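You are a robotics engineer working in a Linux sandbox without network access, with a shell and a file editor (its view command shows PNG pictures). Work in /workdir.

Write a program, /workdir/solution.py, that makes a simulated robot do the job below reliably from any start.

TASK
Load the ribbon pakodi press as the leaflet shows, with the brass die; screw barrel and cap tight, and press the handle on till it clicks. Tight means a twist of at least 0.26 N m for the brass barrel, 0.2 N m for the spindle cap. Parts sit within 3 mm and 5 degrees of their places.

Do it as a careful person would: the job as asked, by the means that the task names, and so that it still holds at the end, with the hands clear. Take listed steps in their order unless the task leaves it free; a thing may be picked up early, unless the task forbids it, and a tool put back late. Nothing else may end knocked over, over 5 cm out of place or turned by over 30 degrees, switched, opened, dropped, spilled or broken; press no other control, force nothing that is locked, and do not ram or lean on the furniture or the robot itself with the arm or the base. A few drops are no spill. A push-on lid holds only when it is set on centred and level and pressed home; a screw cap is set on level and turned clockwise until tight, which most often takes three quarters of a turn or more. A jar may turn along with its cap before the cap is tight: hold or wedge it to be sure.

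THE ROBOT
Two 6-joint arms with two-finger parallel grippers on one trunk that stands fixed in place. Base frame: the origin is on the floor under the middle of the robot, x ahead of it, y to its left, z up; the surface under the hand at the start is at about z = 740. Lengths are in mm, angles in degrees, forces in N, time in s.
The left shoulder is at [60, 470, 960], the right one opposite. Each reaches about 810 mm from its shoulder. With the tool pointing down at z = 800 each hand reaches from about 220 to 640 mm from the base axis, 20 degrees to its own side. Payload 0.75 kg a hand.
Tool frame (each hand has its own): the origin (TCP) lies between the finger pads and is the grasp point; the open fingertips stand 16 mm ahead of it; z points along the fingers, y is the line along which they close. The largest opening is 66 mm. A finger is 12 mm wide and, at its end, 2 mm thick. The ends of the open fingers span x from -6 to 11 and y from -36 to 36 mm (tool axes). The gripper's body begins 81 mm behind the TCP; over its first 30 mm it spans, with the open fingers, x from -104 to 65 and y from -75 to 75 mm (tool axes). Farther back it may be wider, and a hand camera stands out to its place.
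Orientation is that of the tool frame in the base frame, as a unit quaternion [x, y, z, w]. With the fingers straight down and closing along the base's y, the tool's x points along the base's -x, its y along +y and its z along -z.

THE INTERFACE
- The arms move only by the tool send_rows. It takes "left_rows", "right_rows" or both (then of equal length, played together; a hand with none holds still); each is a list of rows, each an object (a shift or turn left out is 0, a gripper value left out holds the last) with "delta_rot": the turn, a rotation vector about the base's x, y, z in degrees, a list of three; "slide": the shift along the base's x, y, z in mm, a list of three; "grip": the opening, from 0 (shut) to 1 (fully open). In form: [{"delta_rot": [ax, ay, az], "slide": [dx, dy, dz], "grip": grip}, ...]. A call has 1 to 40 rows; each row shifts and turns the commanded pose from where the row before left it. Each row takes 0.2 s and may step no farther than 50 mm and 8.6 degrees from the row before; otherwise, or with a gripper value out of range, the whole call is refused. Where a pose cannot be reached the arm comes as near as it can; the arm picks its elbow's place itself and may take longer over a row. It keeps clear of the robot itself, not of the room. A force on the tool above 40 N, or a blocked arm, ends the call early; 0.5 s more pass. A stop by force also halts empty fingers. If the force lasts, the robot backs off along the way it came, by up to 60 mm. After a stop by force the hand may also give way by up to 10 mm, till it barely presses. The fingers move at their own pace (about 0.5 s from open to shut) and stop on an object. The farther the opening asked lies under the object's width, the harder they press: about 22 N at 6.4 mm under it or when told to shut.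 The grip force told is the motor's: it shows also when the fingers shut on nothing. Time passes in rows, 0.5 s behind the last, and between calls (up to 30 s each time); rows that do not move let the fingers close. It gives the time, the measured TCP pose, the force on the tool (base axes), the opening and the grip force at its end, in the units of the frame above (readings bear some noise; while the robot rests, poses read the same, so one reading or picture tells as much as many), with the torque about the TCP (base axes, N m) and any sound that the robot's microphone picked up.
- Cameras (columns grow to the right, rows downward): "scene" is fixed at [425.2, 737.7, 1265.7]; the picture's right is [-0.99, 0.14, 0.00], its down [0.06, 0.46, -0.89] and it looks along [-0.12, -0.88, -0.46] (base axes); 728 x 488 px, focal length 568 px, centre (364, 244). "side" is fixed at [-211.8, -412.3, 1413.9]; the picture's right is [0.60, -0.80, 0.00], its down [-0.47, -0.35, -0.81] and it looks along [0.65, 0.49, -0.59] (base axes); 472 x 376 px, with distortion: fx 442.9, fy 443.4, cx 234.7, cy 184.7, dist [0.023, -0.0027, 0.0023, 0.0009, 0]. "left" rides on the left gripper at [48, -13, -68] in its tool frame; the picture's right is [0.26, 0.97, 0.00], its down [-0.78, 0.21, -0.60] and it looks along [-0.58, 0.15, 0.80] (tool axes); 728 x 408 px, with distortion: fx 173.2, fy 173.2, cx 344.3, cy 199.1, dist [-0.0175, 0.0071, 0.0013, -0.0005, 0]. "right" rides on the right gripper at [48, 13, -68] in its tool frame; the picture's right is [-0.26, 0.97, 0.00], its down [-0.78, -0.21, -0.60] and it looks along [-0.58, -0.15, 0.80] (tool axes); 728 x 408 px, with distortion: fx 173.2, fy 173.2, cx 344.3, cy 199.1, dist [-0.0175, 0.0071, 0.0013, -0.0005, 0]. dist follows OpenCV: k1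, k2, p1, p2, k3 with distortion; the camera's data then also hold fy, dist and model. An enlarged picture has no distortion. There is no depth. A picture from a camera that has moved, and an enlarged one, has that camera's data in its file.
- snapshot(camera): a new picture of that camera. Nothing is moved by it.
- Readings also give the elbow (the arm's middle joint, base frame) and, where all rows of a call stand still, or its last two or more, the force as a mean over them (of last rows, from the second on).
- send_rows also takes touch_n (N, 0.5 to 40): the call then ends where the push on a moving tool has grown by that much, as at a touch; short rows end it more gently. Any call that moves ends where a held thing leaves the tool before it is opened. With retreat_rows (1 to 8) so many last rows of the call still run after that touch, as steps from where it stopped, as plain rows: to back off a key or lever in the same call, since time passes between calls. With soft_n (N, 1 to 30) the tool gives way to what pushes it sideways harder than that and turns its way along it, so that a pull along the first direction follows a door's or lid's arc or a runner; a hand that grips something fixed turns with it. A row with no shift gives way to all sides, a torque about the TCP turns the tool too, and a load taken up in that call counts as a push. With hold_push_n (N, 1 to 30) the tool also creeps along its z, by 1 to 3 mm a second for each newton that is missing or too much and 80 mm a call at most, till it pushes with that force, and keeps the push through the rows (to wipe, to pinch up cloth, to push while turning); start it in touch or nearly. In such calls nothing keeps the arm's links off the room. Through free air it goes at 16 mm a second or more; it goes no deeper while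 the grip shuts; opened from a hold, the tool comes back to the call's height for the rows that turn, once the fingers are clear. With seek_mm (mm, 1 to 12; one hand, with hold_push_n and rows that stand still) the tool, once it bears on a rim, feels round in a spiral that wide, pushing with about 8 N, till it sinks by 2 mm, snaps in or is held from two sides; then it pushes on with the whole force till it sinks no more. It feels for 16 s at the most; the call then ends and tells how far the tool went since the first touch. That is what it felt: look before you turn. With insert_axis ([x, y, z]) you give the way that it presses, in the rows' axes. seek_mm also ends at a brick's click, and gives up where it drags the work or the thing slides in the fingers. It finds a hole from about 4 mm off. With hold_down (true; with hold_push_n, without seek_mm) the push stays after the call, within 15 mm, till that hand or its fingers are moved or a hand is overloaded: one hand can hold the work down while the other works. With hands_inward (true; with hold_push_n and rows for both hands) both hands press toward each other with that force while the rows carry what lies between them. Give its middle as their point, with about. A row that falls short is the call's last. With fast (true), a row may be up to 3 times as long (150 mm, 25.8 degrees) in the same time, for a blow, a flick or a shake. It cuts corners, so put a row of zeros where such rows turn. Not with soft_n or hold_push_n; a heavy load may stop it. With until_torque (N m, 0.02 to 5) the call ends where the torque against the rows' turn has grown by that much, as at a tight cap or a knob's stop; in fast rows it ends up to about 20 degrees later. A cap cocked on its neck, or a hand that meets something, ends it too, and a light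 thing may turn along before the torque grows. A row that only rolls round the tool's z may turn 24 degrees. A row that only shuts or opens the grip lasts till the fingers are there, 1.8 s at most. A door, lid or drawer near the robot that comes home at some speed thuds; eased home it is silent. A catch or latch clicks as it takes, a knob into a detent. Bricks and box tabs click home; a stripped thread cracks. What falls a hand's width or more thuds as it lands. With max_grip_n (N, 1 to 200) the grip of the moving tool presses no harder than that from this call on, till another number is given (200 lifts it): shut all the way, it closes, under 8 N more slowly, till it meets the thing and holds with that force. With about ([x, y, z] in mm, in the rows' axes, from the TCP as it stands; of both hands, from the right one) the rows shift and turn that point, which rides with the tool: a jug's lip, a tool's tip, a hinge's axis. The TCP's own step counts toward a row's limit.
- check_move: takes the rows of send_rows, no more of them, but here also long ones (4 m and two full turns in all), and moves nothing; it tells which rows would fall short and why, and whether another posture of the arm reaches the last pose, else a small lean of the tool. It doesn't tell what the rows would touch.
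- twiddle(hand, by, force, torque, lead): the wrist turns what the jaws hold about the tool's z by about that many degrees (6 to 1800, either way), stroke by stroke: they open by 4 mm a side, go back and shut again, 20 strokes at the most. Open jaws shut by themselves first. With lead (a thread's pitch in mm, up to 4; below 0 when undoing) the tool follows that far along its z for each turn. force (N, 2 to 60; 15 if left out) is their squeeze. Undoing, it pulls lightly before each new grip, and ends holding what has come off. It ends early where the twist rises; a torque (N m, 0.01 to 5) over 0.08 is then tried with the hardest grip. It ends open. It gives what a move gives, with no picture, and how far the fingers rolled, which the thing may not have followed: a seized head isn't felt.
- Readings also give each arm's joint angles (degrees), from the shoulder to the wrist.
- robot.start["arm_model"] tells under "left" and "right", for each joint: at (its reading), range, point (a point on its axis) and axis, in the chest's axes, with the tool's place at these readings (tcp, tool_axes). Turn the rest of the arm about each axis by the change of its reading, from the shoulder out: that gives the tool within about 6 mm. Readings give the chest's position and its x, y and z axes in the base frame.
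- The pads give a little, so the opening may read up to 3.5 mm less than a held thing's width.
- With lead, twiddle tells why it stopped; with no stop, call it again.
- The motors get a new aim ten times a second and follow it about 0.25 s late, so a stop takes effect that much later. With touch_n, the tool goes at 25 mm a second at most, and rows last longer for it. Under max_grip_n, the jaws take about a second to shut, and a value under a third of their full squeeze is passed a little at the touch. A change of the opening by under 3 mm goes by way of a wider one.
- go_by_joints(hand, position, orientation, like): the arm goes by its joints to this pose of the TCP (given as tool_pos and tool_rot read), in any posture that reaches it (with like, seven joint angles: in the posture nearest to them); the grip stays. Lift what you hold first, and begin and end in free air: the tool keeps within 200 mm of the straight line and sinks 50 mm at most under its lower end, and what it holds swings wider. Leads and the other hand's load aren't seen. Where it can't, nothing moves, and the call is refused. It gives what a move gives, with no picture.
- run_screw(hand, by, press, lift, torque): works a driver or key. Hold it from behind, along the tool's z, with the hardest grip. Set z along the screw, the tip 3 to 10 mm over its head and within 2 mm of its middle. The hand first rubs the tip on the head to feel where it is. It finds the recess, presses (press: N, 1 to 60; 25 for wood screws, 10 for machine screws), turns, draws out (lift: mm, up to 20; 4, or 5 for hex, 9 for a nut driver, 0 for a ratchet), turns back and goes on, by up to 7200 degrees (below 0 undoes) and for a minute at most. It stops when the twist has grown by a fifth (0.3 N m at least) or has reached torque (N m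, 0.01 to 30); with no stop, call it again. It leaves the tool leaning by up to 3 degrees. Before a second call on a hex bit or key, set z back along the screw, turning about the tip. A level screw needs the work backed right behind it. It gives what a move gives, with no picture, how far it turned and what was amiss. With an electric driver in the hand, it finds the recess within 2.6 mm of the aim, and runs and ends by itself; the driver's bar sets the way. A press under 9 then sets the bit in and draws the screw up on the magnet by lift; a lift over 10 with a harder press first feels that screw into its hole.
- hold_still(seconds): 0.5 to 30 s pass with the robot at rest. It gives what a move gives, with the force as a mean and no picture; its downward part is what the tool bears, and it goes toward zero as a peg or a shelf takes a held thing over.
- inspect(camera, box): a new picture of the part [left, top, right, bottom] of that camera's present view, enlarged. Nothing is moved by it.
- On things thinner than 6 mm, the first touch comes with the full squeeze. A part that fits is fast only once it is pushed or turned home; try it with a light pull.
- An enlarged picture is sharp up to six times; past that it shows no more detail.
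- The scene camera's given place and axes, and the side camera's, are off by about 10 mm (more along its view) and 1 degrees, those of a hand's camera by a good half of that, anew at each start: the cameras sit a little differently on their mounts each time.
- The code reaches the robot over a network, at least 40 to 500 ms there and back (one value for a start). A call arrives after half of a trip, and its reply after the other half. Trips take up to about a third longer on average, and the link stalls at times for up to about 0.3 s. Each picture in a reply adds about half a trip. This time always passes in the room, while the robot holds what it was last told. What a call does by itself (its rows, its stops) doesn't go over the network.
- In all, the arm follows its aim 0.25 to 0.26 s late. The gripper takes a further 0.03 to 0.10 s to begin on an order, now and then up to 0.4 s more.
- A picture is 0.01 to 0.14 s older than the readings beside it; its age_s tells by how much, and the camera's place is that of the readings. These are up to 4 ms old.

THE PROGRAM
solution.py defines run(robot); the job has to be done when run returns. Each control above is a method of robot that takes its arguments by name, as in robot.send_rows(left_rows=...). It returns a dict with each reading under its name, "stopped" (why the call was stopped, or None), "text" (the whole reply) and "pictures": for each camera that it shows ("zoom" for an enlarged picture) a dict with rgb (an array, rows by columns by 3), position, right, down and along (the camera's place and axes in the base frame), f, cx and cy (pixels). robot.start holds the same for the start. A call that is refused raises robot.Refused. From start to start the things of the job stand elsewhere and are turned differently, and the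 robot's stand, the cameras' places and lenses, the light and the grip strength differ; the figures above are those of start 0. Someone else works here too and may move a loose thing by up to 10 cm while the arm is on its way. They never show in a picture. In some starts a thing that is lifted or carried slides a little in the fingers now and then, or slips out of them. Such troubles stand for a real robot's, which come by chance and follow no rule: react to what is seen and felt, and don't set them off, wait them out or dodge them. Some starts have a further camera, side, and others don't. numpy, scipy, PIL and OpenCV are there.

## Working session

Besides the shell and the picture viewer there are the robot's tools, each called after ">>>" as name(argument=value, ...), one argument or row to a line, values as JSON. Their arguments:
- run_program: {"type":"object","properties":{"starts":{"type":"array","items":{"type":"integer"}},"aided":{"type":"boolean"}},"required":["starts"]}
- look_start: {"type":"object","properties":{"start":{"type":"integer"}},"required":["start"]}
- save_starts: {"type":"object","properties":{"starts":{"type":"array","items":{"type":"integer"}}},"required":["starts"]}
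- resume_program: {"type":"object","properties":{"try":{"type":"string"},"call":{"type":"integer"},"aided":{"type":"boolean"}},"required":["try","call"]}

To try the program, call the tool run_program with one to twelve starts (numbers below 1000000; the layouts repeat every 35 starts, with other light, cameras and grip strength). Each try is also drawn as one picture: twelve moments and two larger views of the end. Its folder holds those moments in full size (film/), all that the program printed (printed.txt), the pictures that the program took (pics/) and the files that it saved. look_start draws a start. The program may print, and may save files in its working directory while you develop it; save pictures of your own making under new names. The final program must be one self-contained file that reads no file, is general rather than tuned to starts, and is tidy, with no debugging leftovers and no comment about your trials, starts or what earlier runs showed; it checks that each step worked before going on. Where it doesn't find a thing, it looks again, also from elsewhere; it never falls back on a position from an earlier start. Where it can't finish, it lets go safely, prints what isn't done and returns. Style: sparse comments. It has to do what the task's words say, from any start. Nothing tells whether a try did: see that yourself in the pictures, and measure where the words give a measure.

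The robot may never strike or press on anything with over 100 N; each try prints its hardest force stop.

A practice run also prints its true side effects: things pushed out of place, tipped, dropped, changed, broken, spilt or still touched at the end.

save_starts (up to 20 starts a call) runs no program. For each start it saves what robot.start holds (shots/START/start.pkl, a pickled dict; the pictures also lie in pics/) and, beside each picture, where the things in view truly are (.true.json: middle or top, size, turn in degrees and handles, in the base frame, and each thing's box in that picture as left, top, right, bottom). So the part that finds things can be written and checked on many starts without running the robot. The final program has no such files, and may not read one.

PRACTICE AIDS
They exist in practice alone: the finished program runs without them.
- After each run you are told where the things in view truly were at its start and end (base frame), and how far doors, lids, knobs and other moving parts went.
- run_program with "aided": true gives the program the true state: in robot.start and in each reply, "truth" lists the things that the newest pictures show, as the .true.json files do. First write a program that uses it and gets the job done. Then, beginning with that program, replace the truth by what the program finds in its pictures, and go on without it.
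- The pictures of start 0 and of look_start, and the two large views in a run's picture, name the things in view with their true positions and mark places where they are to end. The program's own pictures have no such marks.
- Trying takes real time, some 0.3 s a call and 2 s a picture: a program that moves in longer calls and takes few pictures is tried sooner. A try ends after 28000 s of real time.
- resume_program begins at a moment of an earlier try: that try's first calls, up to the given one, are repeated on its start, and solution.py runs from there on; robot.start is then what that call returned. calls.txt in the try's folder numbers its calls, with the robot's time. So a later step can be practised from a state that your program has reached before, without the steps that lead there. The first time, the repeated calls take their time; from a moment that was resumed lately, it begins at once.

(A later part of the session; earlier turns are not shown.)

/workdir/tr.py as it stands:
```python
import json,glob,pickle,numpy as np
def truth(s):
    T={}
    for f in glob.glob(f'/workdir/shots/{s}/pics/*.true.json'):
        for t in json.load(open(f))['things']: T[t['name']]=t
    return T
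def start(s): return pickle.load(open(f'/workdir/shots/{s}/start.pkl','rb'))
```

```bash
cd /workdir && cat src/60_arm.py src/70_plan.py
```

```text
def camera_frame(picture):
    u, _, vt = np.linalg.svd(np.column_stack([picture["right"], picture["down"], picture["along"]]))
    return pose(picture["position"], u @ vt)


def between(a, b, shift, turn):
    """Frames from a (left out) to b, at most shift mm and turn degrees apart."""
    way, twist = b[:3, 3] - a[:3, 3], rotvec(b @ inv(a))
    count = int(max(norm(way) / shift, norm(twist) / turn)) + 1
    return [pose(a[:3, 3] + t * way, rot(t * twist) @ a[:3, :3]) for t in np.arange(1, count + 1) / count]


class Arm:
    """One arm with its gripper and camera. Postures and frames are true ones: readings plus offsets."""

    def __init__(self, robot, hand):
        self.robot, self.hand, self.side = robot, hand, 1 if hand == "left" else -1
        self.linkage = Linkage(robot.start, hand)
        self.offsets = np.zeros(6)
        self.slack = np.array([0.08, 0.62, 0.28, 0.1, 0.14, 0.06])  # how far friction keeps a joint behind its aim
        self.lead, self.drift = np.zeros(6), np.zeros(3)
        self.read(robot.start)
        self.command, self.goal = self.aim(self.joints), self.tool
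        self.lens = robot.start["pictures"][hand]
        self.mount = inv(self.reading) @ camera_frame(self.lens)

    def read(self, reply):
        self.reply = reply
        self.reading = pose(reply[self.hand + "_tool_pos"], Rotation.from_quat(reply[self.hand + "_tool_rot"]).as_matrix())
        self.joints = self.linkage.joints(self.reading)
        self.width = reply[self.hand + "_width"]

    @property
    def tool(self):
        return self.linkage.tool(self.joints + self.offsets)

    @property
    def camera(self):
        return self.tool @ self.mount

    def ease(self, frames):
        """Degrees to spare from joint limits, the stretched elbow and the straight wrist."""
        joints = self.linkage.joints(frames) - self.offsets
        return np.minimum(joints - (-120, -60, 16, -115, 14, -165), (120, 82, 150, 115, 115, 165) - joints).min(-1)

    def lifted(self, frame, z):
        """The frame at height z, drawn in toward the shoulder if it would be out of reach there."""
        frame = shifted(frame, (z - frame[2, 3]) * Z)
        wrist = frame[:3, 3] - self.linkage.hand * frame[:3, 2] - self.linkage.shoulder
        reach = np.sqrt((0.985 * (self.linkage.upper + self.linkage.fore)) ** 2 - wrist[2] ** 2)
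        return shifted(frame, min(reach - norm(wrist[:2]), 0) * unit(wrist * (1, 1, 0)))

    def send(self, rows, **options):
        for first in range(0, len(rows), 40):
            self.read(self.robot.send_rows(**{self.hand + "_rows": rows[first:first + 40]}, **options))
            if self.reply["stopped"] or "out of reach" in self.reply["text"]:
                self.command, self.goal, self.lead = self.reading, self.tool, np.zeros(6)
                return False
        return True

    def aim(self, joints):
        """The command that brings the joints there against their friction and the arm's weight."""
        sag = (0, 0.12, 0.12, 0.08, 0.08, 0) * self.linkage.jacobian(joints)[2]
        return shifted(self.linkage.tool(joints + sag + self.lead), self.drift)

    def follow(self, frames, free=True, rest=1, **options):
        """Moves through the frames, leading each joint by its lag. In contact (not free), a frame
        that lies beyond what the hand meets sets how hard it presses."""
        rows, before = [], self.linkage.joints(self.goal) - self.offsets
        for joints in self.linkage.joints(np.array(frames)) - self.offsets:
            self.lead = np.clip(self.lead + 15 * (joints - before), -self.slack, self.slack)
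            for aim in between(self.command, self.aim(joints), 48, 8.3):
                rows.append({"slide": (aim - self.command)[:3, 3].tolist(),
                             "delta_rot": rotvec(aim @ inv(self.command)).tolist()})
                self.command = aim
            before = joints
        self.goal = frames[-1]
        if not self.send(rows + [{}] * rest, **options):
            return False
        if free:
            self.drift += (self.goal - self.tool)[:3, 3]
            self.command[:3, :3] = rot(0.4 * rotvec(self.tool @ inv(self.goal))) @ self.command[:3, :3]
            self.goal = pose(self.tool[:3, 3], self.goal[:3, :3])
        return True

    def move(self, frame, step=25, **options):
        return self.follow(between(self.goal, frame, step, step / 4), **options)

    def settle(self, frame, step=25, within=0.9):
        """Moves to the frame through free air, and corrects till the readings agree."""
        for _ in range(4):
            if norm((frame - self.tool)[:3, 3] * (1, 1, 0.5)) < within and norm(rotvec(frame @ inv(self.goal))) < 0.5:
                return
            if not self.move(frame, step):
                raise Trouble(f"the {self.hand} arm was stopped: {self.reply['stopped'] or 'out of reach'}")

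    def travel(self, frame, z):
        """Goes up to height z, across, and down to the frame."""
        a, b = self.lifted(self.tool, max(z, self.tool[2, 3])), self.lifted(frame, max(z, frame[2, 3]))
        ends = self.linkage.joints(np.array([a, b]))
        count = int(max(norm((b - a)[:3, 3]) / 35, np.ptp(ends, axis=0).max() / 7)) + 2
        across = [self.lifted(self.linkage.tool(joints), height) for joints, height in
                  zip(np.linspace(*ends, count), np.linspace(a[2, 3], b[2, 3], count))]
        up, down = ([self.lifted(low, height) for height in np.arange(low[2, 3] + 15, high[2, 3], 25)]
                    for low, high in ((self.tool, a), (frame, b)))
        if not self.follow(up + across + down[::-1]):
            raise Trouble(f"the {self.hand} arm was stopped: {self.reply['stopped'] or 'out of reach'}")
        self.settle(frame, within=3)

    def relax(self):
        """Takes the push off whatever the hand touches."""
        self.lead, self.goal = np.zeros(6), self.tool
        self.follow([self.tool], free=False, rest=0)

    def grip(self, width, force=200):
        self.send([{"grip": min(width / OPENING, 1)}, {}], max_grip_n=force)

    def view(self, points=None):
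        """A picture from the hand's camera, enlarged about the points; None if they lie outside it."""
        if points is None:
            return View(self.robot.snapshot(camera=self.hand)["pictures"][self.hand], self.camera)
        whole = View(self.lens, self.camera)
        pixels = whole.project(points)
        if whole.inside(pixels).mean() < 0.4:
            return None
        pixels = np.clip(pixels, 0, whole.size)
        half = whole.size * np.clip((np.ptp(pixels, axis=0) / whole.size).max(), 1 / 6, 1) / 2
        middle = np.clip((pixels.min(0) + pixels.max(0)) / 2, half, whole.size - half)
        box = np.r_[middle - half, middle + half].round().astype(int).tolist()
        return View(self.robot.inspect(camera=self.hand, box=box)["pictures"]["zoom"], self.camera)

    def see(self, shape, guess, spread, tilt, screens=(), above=-np.inf):
        """Looks at the shape (its part above that height) near the guess; gives its frame and the match."""
        points = apply(guess, shape.points[shape.points[:, 2] > above])
        margins = (1.5 * spread + 3) * np.vstack([self.camera[:3, :2].T, -self.camera[:3, :2].T])
        view = self.view((points + margins[:, None]).reshape(-1, 3))
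        if view is None:
            return guess, 0.0
        return fit(view, shape, guess, spread, tilt, [*screens, (Fingers(self.width), self.tool)])

    def find_mount(self):
        """Finds where the camera truly sits from how the fingers look."""
        sights = []
        for width in (0.6 * OPENING, 0.8 * OPENING, OPENING):
            self.grip(width)
            view = self.view(apply(self.tool, np.array([[0, -70, 12], [0, 70, 12]])))
            sights.append((view, Fingers(self.width)))
        found = [fit(*sight, self.tool, 5, 0.4)[0] for sight in sights]
        tries = [[refine(*sight, frame, self.tool, 5, 0.4, (), (3, 2, 1.6)) for sight in sights] for frame in found]
        best = max(tries, key=lambda fits: sum(score for _, score in fits))
        frame, score = max(best, key=lambda pair: pair[1])
        self.mount = inv(frame) @ self.camera
        return score


# ---------------------------------------------------------------- planning

AZIMUTHS = np.arange(-180, 180, 5.0)
LEANS = np.arange(25, 66, 5.0)
PLATFORM = (172, 835)  # front edge and top of the robot's own stand


def pinch(part):
    """Where the fingers meet the part, in the tool frame."""
    return np.array([3.5, 0, part.pad])


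def grasp(part, foot, azimuth, lean):
    """The tool frame that holds the upright part with its underside at foot."""
    axes = leaning(azimuth, lean)
    return pose(foot + part.waist * Z - axes @ pinch(part), axes)


def gape(part):
    return min(part.width + 22, OPENING)


def hand_balls(side, width):
    """Balls (x, y, z, radius) that hold the gripper above its fingertips."""
    half = [(2.5, width / 2 + 5, -5, 10), (1, width / 2 + 9, -26, 17), (0, width / 2 + 14, -58, 27), (0, 56, -96, 26)]
    return np.vstack([half, np.multiply(half, (1, -1, 1, 1)), (52, -13 * side, -77, 15), (0, 0, -100, 34),
                      (-70, 0, -116, 42), (-10, 0, -140, 40), (0, 0, -195, 42)])


def clearance(arm, frames, width, obstacles):
    """How far the gripper stays from the table, the robot's stand and the obstacles."""
    balls = hand_balls(arm.side, width)
    centres = np.einsum("...ij,nj->...ni", frames[..., :3, :3], balls[:, :3]) + frames[..., None, :3, 3]
    aside = norm(centres[..., None, :2] - obstacles[:, :2]) - obstacles[:, 2]
    over = centres[..., None, 2] - obstacles[:, 3]
    gaps = np.minimum(np.hypot(np.maximum(aside, 0), np.maximum(over, 0)).min(-1),
                      norm(np.maximum(centres[..., ::2] - PLATFORM, 0)) - 15)
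    return (np.minimum(gaps, centres[..., 2] - TABLE + 8) - balls[:, 3]).min(-1)


def strain(arm, part, foot, lean, rise, obstacles):
    """For each azimuth, how awkward it is to hold the part at foot and raise it; over 1 is too much."""
    low = grasp(part, foot, AZIMUTHS, lean)
    frames = np.array([low, shifted(low, rise / 2 * Z), shifted(low, rise * Z)])
    return np.exp(-arm.ease(frames).min(0) / 9) + np.exp((4 - clearance(arm, frames, gape(part), obstacles).min(0)) / 9)


def pick_strain(arm, part, frame, lean, obstacles):
    cost = strain(arm, part, frame[:3, 3], lean, 50, obstacles)
    if part is HANDLE:
        cost += (wrap(AZIMUTHS - heading(frame[:3, 0]), 180) / 22) ** 4
    return cost


def place_strain(arm, part, stand, lean, obstacles):
    depth = min(part.mouth - part.seat, part.waist - 2)
    return strain(arm, part, apply(stand, (part.mouth - depth) * Z), lean, depth + 20, obstacles)
```

```bash
cd /workdir && cat src/80_job.py; cat solution.py dev/exp.py dev/tap.py dev/load.py
```

```text
# ---------------------------------------------------------------- the job

def righted(frame, height=0.0):
    """The frame set upright about its point at that height."""
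    return turned(frame, swing(frame[:3, 2], Z), apply(frame, height * Z))


class Job:
    def __init__(self, robot):
        self.robot = robot
        self.arms = [Arm(robot, hand) for hand in HANDS]
        self.places = {}
        self.fitted = []
        self.others = []
        self.held = None

    def obstacles(self, *without):
        return np.array(self.others + [(*apply(frame, np.array([x, y, 0]))[:2], radius, frame[2, 3] + top)
                                       for part, frame in self.places.items() if part not in without
                                       for x, y, radius, top in part.bulk])

    def ceiling(self, part=None):
        """A height at which the hand, with the part in it, passes over everything."""
        return max(frame[2, 3] + other.height for other, frame in self.places.items()) + 50 + (part.waist if part else 10)

    def press_shape(self):
        """The stand with the parts on it that show from the side."""
        pieces = [(frame[:3, 3] + part.seat * Z, frame[:3, 2], profile) for part in self.fitted if part in (BARREL, CAP)
                  for frame, profile in part.shape.pieces]
        return Lathed(*STAND.shape.given, *pieces)

    def park(self, arm):
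        arm.travel(pose(arm.linkage.shoulder + (330, -40 * arm.side, 110), leaning(0, 0)), TABLE + 330)

    def calibrate(self):
        """Finds the joints' offsets from how the stand looks from several postures."""
        sights = []
        for arm in self.arms:
            spot = self.places[STAND][:3, 3] + 175 * Z
            frames = np.concatenate([pose(spot - 25 * axes[:, :, 2], axes) for axes in
                                     (leaning(AZIMUTHS[abs(AZIMUTHS) < 110], lean) for lean in (15, 30, 45, 55))])
            frames = frames[arm.ease(frames) > min(6, arm.ease(frames).max() / 2)]
            postures, chosen = arm.linkage.joints(frames), [arm.ease(frames).argmax()] if len(frames) else []
            while 0 < len(chosen) < 4:
                chosen.append(norm(postures[:, None] - postures[chosen]).min(1).argmax())
            for frame in frames[chosen]:
                arm.travel(frame, frame[2, 3])
                stand, score = arm.see(STAND.shape, self.places[STAND], 12, 3)
                if score > 0.35:
                    sights.append((arm, arm.joints, inv(arm.tool) @ stand))
            self.park(arm)
        guess = self.places[STAND]

        def misfit(values):
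            stand = guess @ pose(values[12:15], rot(values[15] * Z))
            errors = [values[:12] / np.tile([1.5, 0.4, 0.4, 4, 2, 3], 2), [(stand[2, 3] - TABLE) / 2]]
            for arm, joints, seen in sights:
                offsets = values[:12].reshape(2, 6)[self.arms.index(arm)]
                error = inv(stand) @ arm.linkage.tool(joints + offsets) @ seen
                errors += [apply(error, 90 * Z) - 90 * Z, rotvec(error) / 0.3]
            return np.concatenate(errors)

        values = least_squares(misfit, np.zeros(16), loss="soft_l1", f_scale=2).x
        self.calibration = misfit(values)[13:].reshape(-1, 6)
        self.arms[0].offsets, self.arms[1].offsets = values[:12].reshape(2, 6)
        for arm in self.arms:
            arm.goal = arm.tool
        self.places[STAND] = guess @ pose(values[12:15], rot(values[15] * Z))

    def update(self, arm, part, spread):
        frame, score = arm.see(part.shape, self.places[part], spread, 0.7)
        if score < 0.3:
            raise Trouble(f"the {part.name} is not where it was")
        self.places[part] = righted(frame, part.waist)

    def pick(self, arm, part, azimuth, lean):
        def hold(rise=0):
            return grasp(part, self.places[part][:3, 3] + rise * Z, azimuth, lean)

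        arm.grip(gape(part))
        arm.travel(hold(50), self.ceiling())
        self.update(arm, part, 7)
        arm.settle(hold(24), within=1.5)
        self.update(arm, part, 2)
        arm.settle(hold(), 8)
        self.update(arm, part, 1.5)
        if norm((hold() - arm.tool)[:3, 3]) > 1.2:
            arm.settle(hold(), 8)
        arm.grip(0, part.squeeze)
        if abs(arm.width - part.width + 1.5) > 4:
            raise Trouble(f"the fingers missed the {part.name}")
        self.held = inv(arm.tool) @ self.places[part]
        self.held[1, 3] = 0
        self.feel(arm, part)
        arm.move(hold(50), 10)
        self.feel(arm, part)

    def feel(self, arm, part):
        frame, score = arm.see(part.shape, arm.tool @ self.held, 2, 4)
        if score < 0.3:
            raise Trouble(f"the {part.name} is not in the hand")
        self.held = inv(arm.tool) @ frame
        return frame

    def align(self, arm, part, gap, spread, within):
        """Brings the held part upright and over the press's axis, gap mm above where it enters."""
        for _ in range(5):
            held = self.feel(arm, part)
            stand, score = arm.see(self.press_shape(), self.places[STAND], spread, 0.5, [(part.shape, held)],
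                                   above=part.mouth - (110 if part is HANDLE else 30))
            if score < 0.25:
                raise Trouble("the press is not where it was")
            self.places[STAND] = righted(stand, part.mouth)
            shift = apply(self.places[STAND], (part.mouth + gap) * Z) - held[:3, 3]
            tilt = swing(held[:3, 2], Z)
            tilt *= norm(tilt) > 0.7
            goal = shifted(turned(arm.tool, tilt, held[:3, 3]), shift)
            if norm(shift * (1, 1, 0.4)) < within and norm(tilt) < 1 + within:
                break
            arm.settle(goal, 10, within)
            spread = 2
        return goal

    def bring(self, arm, part, azimuth, lean):
        arm.travel(grasp(part, apply(self.places[STAND], (part.mouth + 22) * Z), azimuth, lean), self.ceiling(part))
        self.align(arm, part, 16, 5, 4)
        return self.align(arm, part, 7 if part is DIE else 4, 2, 0.8)

    def follow_press(self, arm, part, foot):
        """Looks at the part on the press and at the stand; gives the part's height over the stand's feet."""
        frame, score = arm.see(part.shape, pose(foot), 3, 1, [(STAND.shape, self.places[STAND])])
        if score < 0.25:
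            raise Trouble(f"the {part.name} is not on the press")
        self.places[part] = frame
        guess = shifted(self.places[STAND], (frame - self.places[STAND])[:3, 3] * (1, 1, 0))
        stand, score = arm.see(self.press_shape(), guess, 2, (0.5, 0.5, 6), [(part.shape, frame)])
        self.places[STAND] = righted(stand, part.mouth) if score > 0.25 else guess
        return (frame - self.places[STAND])[2, 3]

    def screw(self, arm, part, lean, torque):
        foot = (arm.tool @ self.held)[:3, 3]
        rise = 24 if part is CAP else 0
        total = stops = 0
        for stroke in range(25):
            arm.relax()
            arm.grip(OPENING)
            azimuth = heading(arm.tool[:3, 2])
            cost = strain(arm, part, foot, lean, rise, self.obstacles(part, STAND, *self.fitted))
            arc = AZIMUTHS[cost < max(0.3, 1.5 * cost.min())]
            first = min(arc.max(), AZIMUTHS[cost.argmin()] + 45)
            sweep = min(first - arc.min(), 90)
            arm.follow([grasp(part, foot + rise * Z, a, lean) for a in np.r_[azimuth, np.linspace(azimuth, first, 13)]])
            height = self.follow_press(arm, part, foot)
            log("STROKE", stroke, "total %.0f height %.2f" % (total, height), first, sweep,
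                [(t["centre"], t["yaw"]) for t in map(Tap.truth.get, (NAMES[part], "press stand")) if t])
            if stops == 2:
                break
            foot = righted(self.places[part], part.waist)[:3, 3]
            arm.settle(grasp(part, foot, first, lean), 12, 1.5)
            arm.grip(0)
            self.held = inv(arm.tool) @ pose(foot)
            start = shifted(arm.tool, -4 * Z)
            fine = total + sweep > 1060 or stops
            peak = 0
            for a in np.arange(0, sweep + 1, 4 if fine else 15 if part is CAP else sweep)[1:]:
                now = wrap(heading(start[:3, 2]) - heading(arm.goal[:3, 2]))
                arm.follow([turned(start, -b * Z, foot) for b in np.linspace(now, a, int((a - now) / 6) + 2)], free=False, rest=0)
                twist = arm.reply[arm.hand + "_moment"][2]
                peak += twist > 0.33
                if fine or peak:
                    arm.view()
                    log("FINE", part.name, "%.0f" % (total + wrap(first - heading(arm.tool[:3, 2]))), twist, arm.width, r1(arm.reply[arm.hand + "_wrist_force"], 0), r1((arm.tool - arm.goal)[:3, 3]),
                        [t["yaw"] for t in map(Tap.truth.get, ("spindle cap", "brass barrel", "press stand")) if t])
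                if peak > (5 if fine else 1):
                    break
            stops += peak > 0
            total += wrap(first - heading(arm.tool[:3, 2]))
            foot[:2] = (arm.tool @ self.held)[:2, 3]
        arm.move(shifted(arm.tool, 30 * Z - 40 * arm.tool[:3, 2]))

    def choose(self, part):
        options = []
        for arm in self.arms:
            for lean in LEANS:
                taking = pick_strain(arm, part, self.places[part], lean, self.obstacles(part))
                putting = place_strain(arm, part, self.places[STAND], lean, self.obstacles(part, STAND, *self.fitted))
                options.append((taking.min() + putting.min() + 0.006 * abs(lean - 40), arm, lean,
                                AZIMUTHS[taking.argmin()], AZIMUTHS[putting.argmin()]))
        return min(options, key=lambda option: option[0])


exec(open('/workdir/dev/exp.py').read())
def run(robot):
    robot=Tap(robot)
    try:
        job=setup(robot)
        for part in ORDER:
            ckpt(job);cost,arm,lean,a1,a2=job.choose(part);log('CHOOSE',part.name,cost,arm.hand,lean,a1,a2)
            job.pick(arm,part,a1,lean);goal=job.bring(arm,part,a2,lean)
            if part in (BARREL,CAP):
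                arm.move(shifted(goal,-(20 if part is BARREL else 30)*Z),3,free=False)
                job.feel(arm,part)
                job.screw(arm,part,lean,.3)
            elif part is HANDLE:
                for d in range(6,60,6):
                    arm.move(shifted(goal,-d*Z),3,free=False)
                    if d%12==0: job.feel(arm,part)
                    if 'click' in arm.reply['text']: break
                arm.relax();arm.grip(gape(part));job.follow_press(arm,part,(arm.tool@job.held)[:3,3]) if 0 else None
                arm.move(shifted(arm.tool,-40*arm.tool[:3,2]))
            else:
                if part is DOUGH: arm.move(shifted(goal,-48*Z),5,free=False)
                if part is PISTON: arm.move(shifted(goal,-20*Z),3,free=False)
                arm.grip(part.width+9)
                arm.move(shifted(arm.tool,50*Z))
                arm.see(part.shape,shifted(job.places[STAND],part.seat*Z),2,3,[(job.press_shape(),job.places[STAND])])
            job.places[part]=shifted(job.places[STAND],part.seat*Z);job.fitted.append(part)
            job.park(arm)
    except Trouble as e: print('trouble',e)
    finally: dump()
exec(open('/workdir/dev/load.py').read()); exec(open('/workdir/dev/tap.py').read())
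def layout(robot):
    T={t['name']:t for t in robot.start['truth']}
    for s in range(35):
        U=truth(s)
        if all(norm(np.subtract(U[n]['centre'],t['centre']))<3 for n,t in T.items() if n in NAMES.values()): return U
def setup(robot):
    T=layout(robot);job=Job(robot)
    job.places={p:tframe(T[n]) for p,n in NAMES.items()};job.others=[(*T['sev die']['centre'][:2],25,770)]
    for arm in job.arms:
        arm.move(shifted(arm.tool,40*unit((arm.linkage.shoulder-arm.tool[:3,3])*(1,1,0))))
    for arm in job.arms:
        job.park(arm);log('mount',arm.find_mount(),arm.mount[:3,3])
    job.calibrate();log('cal\n',job.calibration,[a.offsets for a in job.arms],job.places[STAND][:3,3],tframe(T['press stand'])[:3,3])
    return job
# exec'd after the sources: logs calls and fits
import os,time,pickle
_LOG=open('log.txt','a');_FITS=[];_CALLS=[];_N=[0];_T0=time.process_time()
np.set_printoptions(suppress=True,linewidth=220,precision=2)
def log(*a): print(_N[0],*a,file=_LOG,flush=True)
def r1(v,n=1): return ' '.join('%.*f'%(n,x) for x in np.ravel(v))
class Tap:
    def __init__(s,robot): s.r=robot;s.start=robot.start;s.Refused=robot.Refused
    def __getattr__(s,name):
        def call(**k):
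            _N[0]+=1
            rep=getattr(s.r,name)(**k)
            _CALLS.append((_N[0],name,k,{a:b for a,b in rep.items() if a!='pictures'}))
            for p in rep.get('pictures',{}).values(): p['n']=_N[0]
            if rep.get('truth'): Tap.truth={t['name']:t for t in rep['truth']}
            extra=[l for l in rep['text'].split('\n') if not l.startswith(('left_','right_','clock','chest','stops so far','left joints allow','right joints allow'))]
            if name not in('snapshot','inspect') and extra: log('TEXT',rep['stopped'],'|',' / '.join(extra)[:400])
            return rep
        return call
def _draw(view,items):
    im=(255*(view.rgb[...,::-1]/255.)**.7).astype('uint8').copy()
    for k,it in enumerate(items):
        for u in outline(view,*it)[1]: cv2.circle(im,tuple(int(x*16) for x in u),18,[(255,0,255),(255,255,0)][k],-1,cv2.LINE_AA,4)
    return im
_vi=View.__init__
def _view_init(s,p,f): _vi(s,p,f);s.n=p.get('n',0)
View.__init__=_view_init
_fit=fit
def _nm(shape): return next((p.name for p in (STAND,*ORDER) if p.shape is shape),type(shape).__name__)
def fit(view,shape,guess,spread,tilt,screens=(),**k):
    F,sc=_fit(view,shape,guess,spread,tilt,screens,**k)
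    os.makedirs('ov',exist_ok=True)
    im=_draw(view,[(shape,F,screens)]);cv2.putText(im,'%d %s %.2f'%(view.n,_nm(shape),sc),(5,25),0,.9,(0,255,255),2)
    cv2.imwrite('ov/%03d.jpg'%view.n,im,[1,80])
    log('fit',_nm(shape),'%.2f'%sc,'at',r1(F[:3,3]),'d',r1((F-guess)[:3,3]),'tilt',r1(swing(Z,F[:3,2])[:2]),'yaw',r1(heading(F[:3,0])))
    _FITS.append(dict(n=view.n,cam=view.frame,name=_nm(shape),guess=guess,spread=spread,tilt=tilt,F=F,score=sc,screens=[(_nm(a),getattr(a,'width',0),b) for a,b in screens]))
    return F,sc
_send=Arm.send
def _send2(s,rows,**k):
    cmd,goal=s.command,s.goal
    ok=_send(s,rows,**k);r=s.reply;h=s.hand
    log(h[0],'t%.0f'%r['clock'],'n%d'%len(rows),'p',r1(s.tool[:3,3]),'az',r1(heading(s.tool[:3,1])-90),'err',r1((s.tool-goal)[:3,3]),'/',r1(rotvec(s.tool@inv(goal))),'F',r1(r[h+'_wrist_force'],0),'M',r1(r[h+'_moment'],2),'w',s.width,r[h+'_gripper_force'],k or '')
    return ok
Arm.send=_send2
def dump(**k): pickle.dump(dict(fits=_FITS,calls=_CALLS,**k),open('log.pkl','wb'));log('cpu %.0f'%(time.process_time()-_T0))

def ckpt(job):
    r=job.robot
    for o in (job,*job.arms): o.robot=None
    st={k:v for k,v in job.__dict__.items() if k not in('arms','places','fitted')}
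    pickle.dump((st,[a.__dict__|{'linkage':None} for a in job.arms],{p.name:F for p,F in job.places.items()},[p.name for p in job.fitted]),open('state_%d.pkl'%_N[0],'wb'))
    for o in (job,*job.arms): o.robot=r
def restore(robot,f):
    st,arms,places,fitted=pickle.load(open(f,'rb'));job=Job.__new__(Job);job.__dict__.update(st);job.robot=robot;job.arms=[]
    _N[0]=int(f.split('_')[-1][:-4]);P={p.name:p for p in (STAND,*ORDER)}
    for d in arms:
        a=Arm.__new__(Arm);a.__dict__.update(d);a.robot=robot;a.linkage=Linkage(start(0),a.hand);job.arms.append(a)
    job.places={P[n]:F for n,F in places.items()};job.fitted=[P[n] for n in fitted]
    return job
import sys,glob,pickle,json
sys.path.insert(0,'/workdir')
for _f in sorted(glob.glob('/workdir/src/*.py')): exec(compile(open(_f).read(),_f,'exec'))
from mont import mont
from tr import truth,start
np.set_printoptions(suppress=True,linewidth=200,precision=2)
NAMES={STAND:'press stand',DIE:'slotted die',BARREL:'brass barrel',DOUGH:'dough roll',PISTON:'brass piston',CAP:'spindle cap',HANDLE:'cross handle'}
def tframe(t):
    y=t['yaw'];c=np.array([*t['centre'][:2],t['foot_top_z'][0]])
    F=pose(c,rot(Z*y))
    return F@pose([0,-22,0],rot(Z*90)) if t['name']=='press stand' else F
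def draw(view,items,scale=1,gamma=0.7):
    im=(255*(view.rgb[...,::-1]/255.)**gamma).astype('uint8')
    im=cv2.resize(im,None,fx=scale,fy=scale,interpolation=cv2.INTER_CUBIC)
    for k,it in enumerate(items):
        _,px,_=outline(view,*it)
        for u in (px+.5)*scale-.5: cv2.circle(im,tuple(int(x*16) for x in u),16,[(255,0,255),(255,255,0),(0,0,255)][k%3],-1,cv2.LINE_AA,4)
    return im
class Fake:
    def __init__(s,n): s.start=start(n)
```

```bash
cd /workdir/runs && for s in 0 17; do echo == $s; grep -E "FINE|STROKE|TEXT|CHOOSE" 011_start$s/log.txt | cut -c1-190; done
```

```text
== 0
41 CHOOSE brass die 0.1971588790821735 left 35.0 -105.0 -60.0
69 CHOOSE barrel 0.09508422340654499 left 40.0 -90.0 -30.0
109 STROKE 0 total 0 height 97.20 -25.0 65.0 [([477.0, -57.0, 883.0], 105.0), ([455.0, -56.0, 791.0], 86.0)]
119 STROKE 1 total 64 height 96.37 -25.0 65.0 [([478.0, -57.0, 883.0], 38.0), ([456.0, -55.0, 791.0], 86.0)]
127 STROKE 2 total 128 height 96.49 -25.0 65.0 [([478.0, -57.0, 882.0], -26.0), ([456.0, -55.0, 791.0], 86.0)]
134 STROKE 3 total 192 height 96.78 -25.0 65.0 [([478.0, -57.0, 882.0], -91.0), ([456.0, -55.0, 791.0], 85.0)]
143 STROKE 4 total 256 height 95.61 -25.0 65.0 [([482.0, -55.0, 882.0], -155.0), ([461.0, -52.0, 791.0], 83.0)]
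151 STROKE 5 total 320 height 95.23 -25.0 65.0 [([482.0, -55.0, 881.0], 142.0), ([461.0, -52.0, 791.0], 82.0)]
158 STROKE 6 total 383 height 94.97 -25.0 65.0 [([482.0, -55.0, 881.0], 80.0), ([461.0, -52.0, 791.0], 83.0)]
165 STROKE 7 total 447 height 95.40 -25.0 65.0 [([482.0, -55.0, 881.0], 13.0), ([461.0, -52.0, 791.0], 83.0)]
174 STROKE 8 total 512 height 94.22 -25.0 65.0 [([482.0, -55.0, 880.0], -53.0), ([460.0, -53.0, 791.0], 83.0)]
183 STROKE 9 total 576 height 93.55 -25.0 65.0 [([482.0, -56.0, 880.0], -121.0), ([460.0, -53.0, 791.0], 83.0)]
192 STROKE 10 total 640 height 93.37 -25.0 65.0 [([482.0, -55.0, 879.0], 174.0), ([460.0, -53.0, 791.0], 83.0)]
200 STROKE 11 total 703 height 92.97 -25.0 65.0 [([483.0, -55.0, 879.0], 110.0), ([461.0, -52.0, 791.0], 82.0)]
211 STROKE 12 total 768 height 92.66 -25.0 65.0 [([486.0, -54.0, 879.0], 45.0), ([464.0, -50.0, 791.0], 80.0)]
219 STROKE 13 total 832 height 92.14 -25.0 65.0 [([486.0, -54.0, 878.0], -20.0), ([464.0, -51.0, 791.0], 80.0)]
227 STROKE 14 total 896 height 91.92 -25.0 65.0 [([486.0, -54.0, 878.0], -82.0), ([464.0, -51.0, 791.0], 80.0)]
235 STROKE 15 total 960 height 91.59 -25.0 65.0 [([486.0, -54.0, 878.0], -146.0), ([464.0, -51.0, 791.0], 80.0)]
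242 STROKE 16 total 1023 height 91.20 -25.0 65.0 [([486.0, -54.0, 877.0], 148.0), ([464.0, -51.0, 791.0], 80.0)]
247 FINE barrel 1027 0.09 54.7 4 -7 1 0.3 -0.3 3.7 [3.0, 144.0, 80.0]
249 FINE barrel 1031 0.12 54.7 4 -6 2 0.4 -0.3 3.5 [3.0, 140.0, 80.0]
251 FINE barrel 1035 0.09 54.7 4 -7 2 0.3 -0.4 3.5 [3.0, 136.0, 80.0]
253 FINE barrel 1039 0.08 54.7 2 -4 2 0.5 -0.6 3.8 [3.0, 132.0, 80.0]
255 FINE barrel 1043 0.05 54.7 4 -6 2 0.2 -0.7 3.6 [3.0, 128.0, 80.0]
257 FINE barrel 1047 0.0 54.7 3 -4 -0 0.3 -0.8 3.6 [3.0, 123.0, 80.0]
259 FINE barrel 1051 0.03 54.7 0 -1 -0 -0.0 -0.8 3.7 [3.0, 119.0, 80.0]
261 FINE barrel 1054 0.03 54.7 -6 6 -0 -0.2 -0.7 3.5 [3.0, 116.0, 80.0]
263 FINE barrel 1059 0.06 54.7 -5 5 -2 -0.4 -0.9 3.4 [3.0, 112.0, 80.0]
265 FINE barrel 1063 0.1 54.7 -6 4 -1 -0.5 -1.0 3.4 [3.0, 108.0, 80.0]
267 FINE barrel 1067 0.1 54.7 -4 4 1 -0.9 -0.8 3.4 [3.0, 104.0, 80.0]
269 FINE barrel 1071 0.12 54.7 -5 4 1 -0.9 -1.2 3.3 [3.0, 100.0, 80.0]
271 FINE barrel 1074 0.2 54.7 -6 5 -0 -0.6 -1.3 3.4 [3.0, 96.0, 80.0]
273 FINE barrel 1078 0.35 54.7 -5 3 0 -0.9 -0.8 3.6 [3.0, 92.0, 80.0]
275 FINE barrel 1082 0.41 54.7 -7 3 0 -1.7 -0.9 3.4 [3.0, 88.0, 79.0]
277 FINE barrel 1086 0.66 55.0 -8 5 0 -1.8 -0.6 3.6 [3.0, 86.0, 79.0]
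282 STROKE 17 total 1086 height 90.89 -25.0 65.0 [([484.0, -54.0, 877.0], 86.0), ([463.0, -50.0, 791.0], 79.0)]
286 FINE barrel 1090 0.32 55.4 3 -5 5 1.4 -0.7 3.7 [3.0, 86.0, 79.0]
288 FINE barrel 1095 0.31 55.3 5 -9 2 1.9 -1.2 3.5 [3.0, 85.0, 79.0]
290 FINE barrel 1099 0.32 54.5 6 -10 3 1.5 -1.5 2.9 [3.0, 85.0, 79.0]
292 FINE barrel 1102 0.48 54.5 6 -11 2 1.6 -1.7 2.3 [3.0, 85.0, 79.0]
294 FINE barrel 1107 0.54 54.9 6 -10 2 1.3 -1.3 2.2 [3.0, 85.0, 79.0]
296 FINE barrel 1110 0.52 55.0 7 -12 0 1.1 -1.4 1.8 [3.0, 83.0, 78.0]
298 FINE barrel 1114 0.36 55.2 -3 0 -3 -0.4 -0.5 2.1 [3.0, 80.0, 75.0]
300 FINE barrel 1118 0.2 54.7 -2 2 1 -0.5 -1.1 2.1 [3.0, 79.0, 74.0]
302 FINE barrel 1122 0.38 54.2 -4 2 0 -0.2 -2.7 1.9 [3.0, 79.0, 74.0]
304 FINE barrel 1126 0.36 54.0 1 -4 1 -0.8 -3.7 2.1 [3.0, 78.0, 73.0]
309 STROKE 18 total 1126 height 91.88 -25.0 65.0 [([480.0, -50.0, 877.0], 78.0), ([459.0, -43.0, 791.0], 73.0)]
312 CHOOSE dough roll 0.0860946278187431 right 40.0 125.0 5.0
350 CHOOSE piston 0.10537955123158958 right 40.0 120.0 5.0
== 17
37 CHOOSE brass die 0.11051538484346174 left 40.0 -105.0 -100.0
70 CHOOSE barrel 0.12647723294441643 left 40.0 -70.0 -20.0
99 STROKE 0 total 0 height 96.90 10.0 90 [([367.0, -47.0, 883.0], 29.0), ([351.0, -32.0, 791.0], 47.0)]
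107 STROKE 1 total 89 height 96.35 10.0 90 [([368.0, -46.0, 882.0], -61.0), ([352.0, -31.0, 791.0], 48.0)]
115 STROKE 2 total 178 height 95.82 10.0 90 [([369.0, -45.0, 882.0], -150.0), ([352.0, -30.0, 791.0], 48.0)]
122 STROKE 3 total 267 height 95.37 10.0 90 [([369.0, -45.0, 881.0], 120.0), ([352.0, -31.0, 791.0], 48.0)]
131 STROKE 4 total 357 height 94.79 10.0 90 [([370.0, -44.0, 881.0], 30.0), ([353.0, -29.0, 791.0], 49.0)]
140 STROKE 5 total 446 height 94.32 10.0 90 [([370.0, -43.0, 880.0], -60.0), ([353.0, -29.0, 791.0], 49.0)]
150 STROKE 6 total 536 height 93.74 15.0 90 [([371.0, -41.0, 880.0], -150.0), ([354.0, -27.0, 791.0], 51.0)]
158 STROKE 7 total 626 height 93.32 10.0 90 [([371.0, -41.0, 879.0], 118.0), ([354.0, -27.0, 791.0], 51.0)]
167 STROKE 8 total 715 height 94.01 -55.0 75.0 [([372.0, -40.0, 879.0], 27.0), ([355.0, -26.0, 791.0], 52.0)]
175 STROKE 9 total 789 height 92.40 -55.0 75.0 [([372.0, -40.0, 879.0], -48.0), ([355.0, -26.0, 791.0], 52.0)]
183 STROKE 10 total 863 height 91.96 -55.0 75.0 [([372.0, -40.0, 878.0], -120.0), ([355.0, -26.0, 791.0], 52.0)]
191 STROKE 11 total 938 height 91.54 -55.0 75.0 [([372.0, -40.0, 878.0], 165.0), ([355.0, -26.0, 791.0], 52.0)]
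199 STROKE 12 total 1012 height 91.20 -55.0 75.0 [([373.0, -39.0, 877.0], 90.0), ([355.0, -25.0, 791.0], 52.0)]
203 FINE barrel 1015 0.05 54.3 1 -2 2 0.1 -0.4 3.9 [157.0, 87.0, 52.0]
205 FINE barrel 1019 0.06 54.3 -3 3 -0 -0.3 -0.3 3.8 [157.0, 83.0, 52.0]
207 FINE barrel 1023 0.05 54.3 -3 2 0 -0.4 -0.3 3.8 [157.0, 79.0, 52.0]
209 FINE barrel 1027 0.11 54.3 -3 2 0 -0.2 0.1 3.8 [157.0, 75.0, 52.0]
211 FINE barrel 1030 0.08 54.3 -2 1 -1 -0.4 -0.1 3.6 [157.0, 72.0, 52.0]
213 FINE barrel 1035 0.1 54.3 -4 2 1 -0.6 -0.5 3.7 [157.0, 67.0, 52.0]
215 FINE barrel 1039 0.09 54.3 -2 1 0 -0.8 -0.5 3.7 [157.0, 63.0, 52.0]
217 FINE barrel 1043 0.09 54.3 -3 3 0 -0.7 -0.6 3.4 [157.0, 60.0, 52.0]
219 FINE barrel 1047 0.11 54.3 -4 1 -1 -0.8 -0.6 3.5 [157.0, 55.0, 52.0]
221 FINE barrel 1051 0.12 54.3 -3 3 0 -0.9 -0.7 3.4 [157.0, 51.0, 52.0]
223 FINE barrel 1055 0.09 54.3 -4 3 1 -1.3 -0.7 3.5 [157.0, 47.0, 52.0]
225 FINE barrel 1059 0.1 54.3 -4 2 1 -1.4 -0.7 3.5 [157.0, 44.0, 52.0]
227 FINE barrel 1063 0.17 54.3 -5 4 1 -1.1 -0.6 3.6 [157.0, 39.0, 52.0]
229 FINE barrel 1067 0.12 54.3 -4 3 1 -1.2 -0.6 3.6 [157.0, 36.0, 52.0]
231 FINE barrel 1071 0.23 54.3 -6 4 -0 -1.5 -0.7 3.4 [157.0, 32.0, 52.0]
233 FINE barrel 1075 0.31 54.3 -8 6 0 -1.7 -0.7 3.4 [157.0, 27.0, 52.0]
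235 FINE barrel 1079 0.21 54.3 -5 4 2 -1.8 -0.5 3.5 [157.0, 24.0, 52.0]
237 FINE barrel 1083 0.62 54.3 -8 6 -0 -2.0 -0.8 3.2 [157.0, 22.0, 52.0]
242 STROKE 13 total 1083 height 90.82 -55.0 75.0 [([373.0, -39.0, 877.0], 22.0), ([355.0, -25.0, 791.0], 52.0)]
248 FINE barrel 1086 0.48 54.3 0 -3 0 0.7 -0.4 3.9 [157.0, 22.0, 52.0]
250 FINE barrel 1090 0.57 54.3 -5 6 -0 1.0 -0.1 3.7 [157.0, 19.0, 50.0]
252 FINE barrel 1093 0.68 54.3 -6 5 -0 1.0 -0.0 3.6 [157.0, 17.0, 49.0]
254 FINE barrel 1098 0.67 54.6 -6 6 -0 1.6 0.5 3.6 [157.0, 14.0, 46.0]
256 FINE barrel 1102 0.7 54.6 -6 6 -1 1.6 1.0 3.4 [157.0, 11.0, 43.0]
258 FINE barrel 1105 0.64 54.9 -4 5 0 1.8 0.3 3.4 [157.0, 9.0, 42.0]
263 STROKE 14 total 1105 height 91.89 -55.0 75.0 [([374.0, -35.0, 877.0], 9.0), ([360.0, -19.0, 791.0], 42.0)]
265 CHOOSE dough roll 0.08125442796291601 left 40.0 -55.0 -100.0
```

```bash
cd /workdir/runs && awk '$1>=312' 011_start0/log.txt | cut -c1-200 | head -75; echo; awk '$1>=265' 011_start17/log.txt | cut -c1-200 | tail -8; cat 011_start0/printed.txt | tail -5
```

```text
 [[-0.43 -0.16  0.07 -0.25  1.64 -0.42]
 [ 0.12  0.49  0.    0.63 -0.55 -0.33]
 [ 0.07 -0.21 -0.13  0.54  0.19 -0.12]
 [ 0.24 -0.22 -0.09  0.18 -0.3   0.64]
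 [ 0.2  -0.2   0.07 -0.02  0.86  0.34]
 [ 0.03  0.04 -0.01 -0.49 -0.5  -0.04]
 [-0.38  0.15  0.35  0.1  -0.47 -0.01]
 [ 0.13  0.12 -0.35  0.33  0.1  -0.04]] [array([-0.07,  0.07, -0.03,  1.29,  1.96, -0.85]), array([-0.11, -0.03, -0.2 ,  1.77,  0.24, -1.79])] [474.45 -53.38 739.65] [477.95 -57.53 740.  ]
312 l t387 n2 p 389.3 430.5 1070.4 az -0.4 err -0.6 0.4 0.4 / 0.1 0.0 -0.4 F 5 1 2 M 0.01 0.14 -0.04 w 65.9 0.0 
312 CHOOSE dough roll 0.0860946278187431 right 40.0 125.0 5.0
313 r t388 n2 p 383.9 -424.7 1074.1 az 1.7 err -3.7 0.7 3.0 / -0.0 -0.2 0.0 F 1 1 1 M 0.08 0.11 0.01 w 60.1 0.1 {'max_grip_n': 200}
314 r t395 n31 p 263.4 44.9 871.2 az -235.0 err -3.8 2.0 0.2 / -0.2 -0.4 0.0 F -2 -3 1 M 0.05 -0.01 -0.03 w 60.1 0.0 
315 r t396 n2 p 267.3 43.5 857.3 az -234.6 err 0.1 0.6 1.4 / -0.0 -0.6 0.4 F 0 -1 1 M -0.11 0.09 0.17 w 60.1 0.0 
316 fit dough roll 0.61 at 261.6 47.5 738.3 d -3.4 1.5 -1.7 tilt -0.5 -0.1 yaw 101.0
317 r t398 n3 p 265.2 42.9 829.1 az -235.2 err 1.6 -2.1 0.9 / 0.4 -0.2 -0.2 F 1 0 2 M -0.11 0.09 0.15 w 60.1 0.1 
318 r t399 n2 p 262.7 45.6 826.4 az -235.1 err -1.0 0.6 -1.8 / 0.0 0.1 -0.1 F -2 -4 1 M -0.01 0.08 0.01 w 60.1 0.1 
319 fit dough roll 0.62 at 262.0 47.3 738.4 d 0.5 -0.8 0.0 tilt -0.5 -0.1 yaw 101.0
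320 r t400 n4 p 262.0 43.5 803.9 az -235.0 err -2.0 -1.1 -0.4 / -0.3 -0.2 0.0 F 0 -0 2 M -0.07 0.05 0.15 w 60.1 0.1 
321 r t401 n2 p 263.2 44.8 804.3 az -234.9 err -0.8 0.2 0.0 / -0.2 -0.0 0.1 F -3 -5 2 M 0.08 -0.10 -0.15 w 60.1 0.1 
322 fit dough roll 0.71 at 261.9 47.4 738.3 d 0.1 -0.4 -0.1 tilt -0.5 -0.1 yaw 101.0
323 r t404 n2 p 264.3 44.9 804.3 az -234.7 err 1.1 0.0 0.0 / -0.1 0.1 0.3 F -3 -5 3 M 0.03 0.05 -0.04 w 34.0 3.3 {'max_grip_n': 4}
324 fit dough roll 0.44 at 258.8 55.0 736.0 d -3.2 7.1 -2.3 tilt 0.9 0.9 yaw 100.9
325 r t406 n6 p 265.8 43.3 847.4 az -234.8 err 1.9 -1.5 -6.8 / -0.2 0.4 0.2 F -0 2 -4 M 0.10 -0.08 -0.12 w 33.0 2.7 
326 fit dough roll 0.43 at 258.9 55.4 778.6 d -1.0 2.1 -0.5 tilt 1.3 1.6 yaw 100.9
327 r t413 n30 p 474.0 -44.3 1032.6 az 4.9 err 0.3 1.7 8.0 / 0.4 0.1 -0.1 F 1 2 2 M -0.07 0.12 -0.10 w 33.0 3.1 
328 r t414 n2 p 473.6 -45.1 1006.7 az 5.2 err -0.1 0.9 -2.9 / 0.2 0.1 0.2 F 4 6 -1 M 0.01 0.05 -0.05 w 33.0 2.9 
329 fit dough roll 0.47 at 488.2 -45.7 937.2 d 0.7 -0.2 -0.7 tilt 0.1 -1.4 yaw -19.1
330 fit Lathed 0.51 at 477.2 -45.2 737.9 d -0.2 0.4 -1.8 tilt -0.0 -0.1 yaw 163.3
331 r t416 n2 p 464.7 -44.8 1003.2 az 5.3 err 0.8 -0.3 -2.5 / -0.4 -0.3 0.1 F 6 9 -0 M 0.06 -0.10 0.05 w 33.0 3.2 
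332 fit dough roll 0.46 at 478.1 -45.9 933.4 d 0.2 -0.1 -0.0 tilt -0.4 -0.4 yaw -19.0
333 fit Lathed 0.51 at 477.3 -45.1 738.8 d 0.6 0.0 0.9 tilt -0.0 -0.2 yaw 163.3
334 fit dough roll 0.46 at 478.1 -45.9 933.4 d -0.1 -0.0 -0.0 tilt -0.4 -0.3 yaw -19.0
335 fit Lathed 0.51 at 477.4 -45.0 738.8 d 0.7 -0.0 -0.0 tilt -0.0 -0.2 yaw 163.3
336 r t418 n2 p 464.8 -44.2 1000.6 az 4.9 err 1.4 -0.5 6.0 / 0.6 -0.1 -0.4 F 1 2 1 M -0.07 0.10 -0.13 w 33.0 2.3 
337 r t419 n2 p 462.6 -44.6 992.3 az 5.2 err -0.8 -0.9 -2.3 / 0.1 -0.0 -0.1 F 2 1 2 M -0.10 0.09 -0.11 w 33.0 3.1 
338 r t420 n2 p 463.2 -43.5 996.8 az 5.3 err -0.2 0.3 2.2 / 0.1 -0.1 -0.0 F -4 -6 -2 M 0.07 -0.14 0.07 w 33.0 2.8 
339 r t421 n2 p 463.3 -43.2 994.1 az 5.2 err -0.1 0.6 -0.5 / 0.1 -0.0 -0.1 F -2 -3 -1 M 0.12 -0.07 0.04 w 33.0 2.7 
340 fit dough roll 0.44 at 476.6 -44.2 924.4 d -0.0 0.0 0.1 tilt -0.2 -0.4 yaw -19.1
341 fit Lathed 0.52 at 477.2 -45.3 739.2 d 0.4 -0.4 0.4 tilt -0.0 -0.1 yaw 163.1
342 r t422 n2 p 463.7 -44.1 993.6 az 5.2 err 0.3 0.1 -1.3 / -0.0 0.1 -0.0 F 4 6 -1 M -0.04 -0.04 0.01 w 33.0 2.9 
343 fit dough roll 0.43 at 476.7 -45.0 923.9 d -0.1 0.0 0.0 tilt -0.2 -0.2 yaw -19.1
344 fit Lathed 0.52 at 477.2 -45.6 739.1 d 0.4 -0.5 -0.1 tilt -0.1 -0.1 yaw 163.2
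345 r t426 n11 p 470.6 -47.4 958.5 az 4.7 err 6.9 -3.0 11.6 / 1.1 -1.4 -0.5 F 3 3 5 M -0.02 -0.08 -0.08 w 33.3 3.2 
346 r t427 n2 p 469.5 -47.7 957.5 az 4.7 err 5.8 -3.4 10.6 / 1.0 -1.1 -0.5 F 2 2 1 M -0.10 0.14 -0.11 w 47.0 0.0 {'max_grip_n': 200}
347 r t429 n4 p 467.6 -49.0 1005.0 az 4.7 err -1.9 -1.3 -2.5 / -0.4 0.4 0.0 F 2 3 -2 M 0.18 0.01 0.11 w 47.0 0.0 
348 fit dough roll 0.01 at 476.6 -44.8 830.9 d -0.1 0.5 -0.2 tilt 0.1 -0.0 yaw 163.0
349 r t433 n17 p 393.5 -428.1 1072.9 az 0.2 err 3.6 1.8 2.9 / -0.3 -0.5 0.2 F 5 1 1 M 0.00 -0.19 0.01 w 47.0 0.1 
350 r t434 n2 p 388.8 -430.4 1070.1 az 0.2 err -1.1 -0.5 0.1 / 0.0 -0.2 0.2 F 6 1 2 M -0.04 0.15 0.00 w 47.0 0.0 
350 CHOOSE piston 0.10537955123158958 right 40.0 120.0 5.0
351 r t435 n2 p 388.6 -430.4 1069.1 az 0.2 err -0.2 0.0 -1.0 / 0.0 -0.1 0.2 F 5 1 1 M -0.04 0.10 0.02 w 36.1 0.1 {'max_grip_n': 200}
352 r t442 n29 p 302.7 -158.3 834.8 az -239.7 err -1.2 -2.1 0.4 / -0.1 -0.5 0.3 F 0 0 2 M -0.01 0.11 0.15 w 36.1 0.1 
353 r t443 n2 p 304.2 -156.2 818.6 az -240.1 err 0.3 0.0 -0.8 / -0.2 0.1 -0.1 F -1 -2 3 M -0.03 0.13 0.13 w 36.1 0.1 
354 fit piston 0.62 at 300.6 -151.1 739.2 d -1.4 1.9 -0.8 tilt -0.3 -0.1 yaw -23.0
355 r t444 n3 p 301.6 -153.6 792.1 az -240.1 err -0.8 0.6 -0.5 / -0.0 -0.0 -0.1 F -1 -1 2 M -0.01 0.11 0.09 w 36.1 0.1 
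356 fit piston 0.59 at 300.6 -151.2 739.5 d 0.1 -0.1 0.2 tilt -0.4 -0.1 yaw -23.0
357 r t446 n4 p 302.4 -153.6 769.1 az -239.8 err -0.1 0.6 0.2 / -0.2 0.2 0.2 F -2 -2 2 M 0.03 0.15 0.16 w 36.1 0.0 
358 fit piston 0.62 at 300.8 -151.2 739.6 d 0.2 -0.2 0.1 tilt -0.4 -0.1 yaw -23.0
359 r t447 n2 p 303.0 -152.6 769.0 az -239.9 err 0.6 1.0 -0.2 / 0.1 0.1 0.1 F -3 -2 3 M 0.00 0.07 0.08 w 13.2 22.1 {'max_grip_n': 200}
360 fit piston 0.59 at 301.8 -150.2 739.5 d 0.0 0.2 -0.1 tilt -0.2 0.1 yaw -23.1
361 r t449 n6 p 303.3 -154.3 816.4 az -239.8 err 0.6 -0.0 -2.6 / 0.0 0.1 0.2 F 1 0 -5 M -0.01 -0.08 -0.15 w 13.2 22.2 
362 fit piston 0.64 at 302.1 -152.0 787.0 d -0.0 -0.0 0.0 tilt -0.4 0.1 yaw -22.9
363 r t457 n34 p 473.5 -45.2 992.6 az 4.9 err 0.5 0.5 5.0 / 0.3 -0.4 -0.1 F -0 1 2 M -0.11 0.14 -0.08 w 13.2 21.9 
364 r t458 n2 p 474.1 -43.9 980.5 az 5.2 err 1.1 1.8 8.0 / 0.6 -1.0 0.2 F -1 -1 6 M -0.04 -0.14 0.03 w 13.2 22.0 
365 r t459 n2 p 471.8 -44.4 975.9 az 5.4 err -1.2 1.2 3.4 / 0.8 -0.8 0.4 F 1 6 8 M -0.09 -0.05 -0.09 w 13.2 21.8 
366 fit piston 0.60 at 478.8 -43.6 947.5 d 4.0 0.3 1.0 tilt 2.0 -15.4 yaw -136.7
367 fit Lathed 0.49 at 477.3 -45.4 739.2 d 0.6 -0.1 0.1 tilt -0.0 -0.1 yaw 163.1
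368 r t461 n7 p 471.0 -41.8 966.0 az 6.4 err -6.7 3.4 -0.3 / 0.3 -0.3 1.1 F -10 -7 7 M 0.04 -0.12 0.04 w 13.2 21.6 
369 r t462 n2 p 472.4 -40.8 964.9 az 6.5 err -5.3 4.4 -1.5 / 0.0 0.1 1.1 F -12 -9 7 M -0.02 -0.04 0.04 w 13.2 21.9 
370 r t463 n2 p 477.7 -43.0 968.4 az 6.1 err -0.0 2.2 2.0 / 0.6 0.2 0.8 F -7 -4 4 M 0.05 0.06 0.04 w 13.2 22.4 
371 fit piston 0.20 at 481.7 -42.6 941.3 d 4.9 0.3 2.1 tilt -1.1 -6.7 yaw -136.5
371 cpu 12

268 l t358 n2 p 633.8 318.2 854.4 az -55.1 err -0.1 -0.9 -1.5 / 0.2 0.1 -0.1 F -2 0 2 M 0.05 -0.03 0.01 w 60.0 0.0 
269 fit dough roll 0.66 at 636.8 316.7 738.7 d 0.8 0.7 -1.3 tilt 0.1 0.3 yaw -3.0
270 l t359 n3 p 636.0 319.6 830.3 az -55.2 err 1.1 -0.1 1.7 / -0.0 -0.2 -0.2 F 1 -0 2 M 0.02 0.11 -0.09 w 60.0 0.0 
271 fit dough roll 0.66 at 636.6 316.6 738.7 d -0.5 0.0 -0.0 tilt 0.2 0.4 yaw -3.0
272 l t361 n5 p 634.9 320.1 804.5 az -54.8 err 0.1 0.6 -0.1 / 0.0 -0.3 0.2 F 2 0 2 M -0.02 0.13 -0.10 w 60.0 0.1 
273 fit dough roll 0.66 at 636.8 316.5 739.1 d -0.1 0.1 0.4 tilt 0.1 0.2 yaw -3.0
274 l t365 n2 p 634.0 320.2 802.8 az -54.9 err -0.9 0.1 -1.7 / 0.0 -0.0 0.1 F -1 1 2 M -0.09 0.07 -0.05 w 31.5 1.3 {'max_grip_n': 4}
274 cpu 8
trouble the piston is not in the hand
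```

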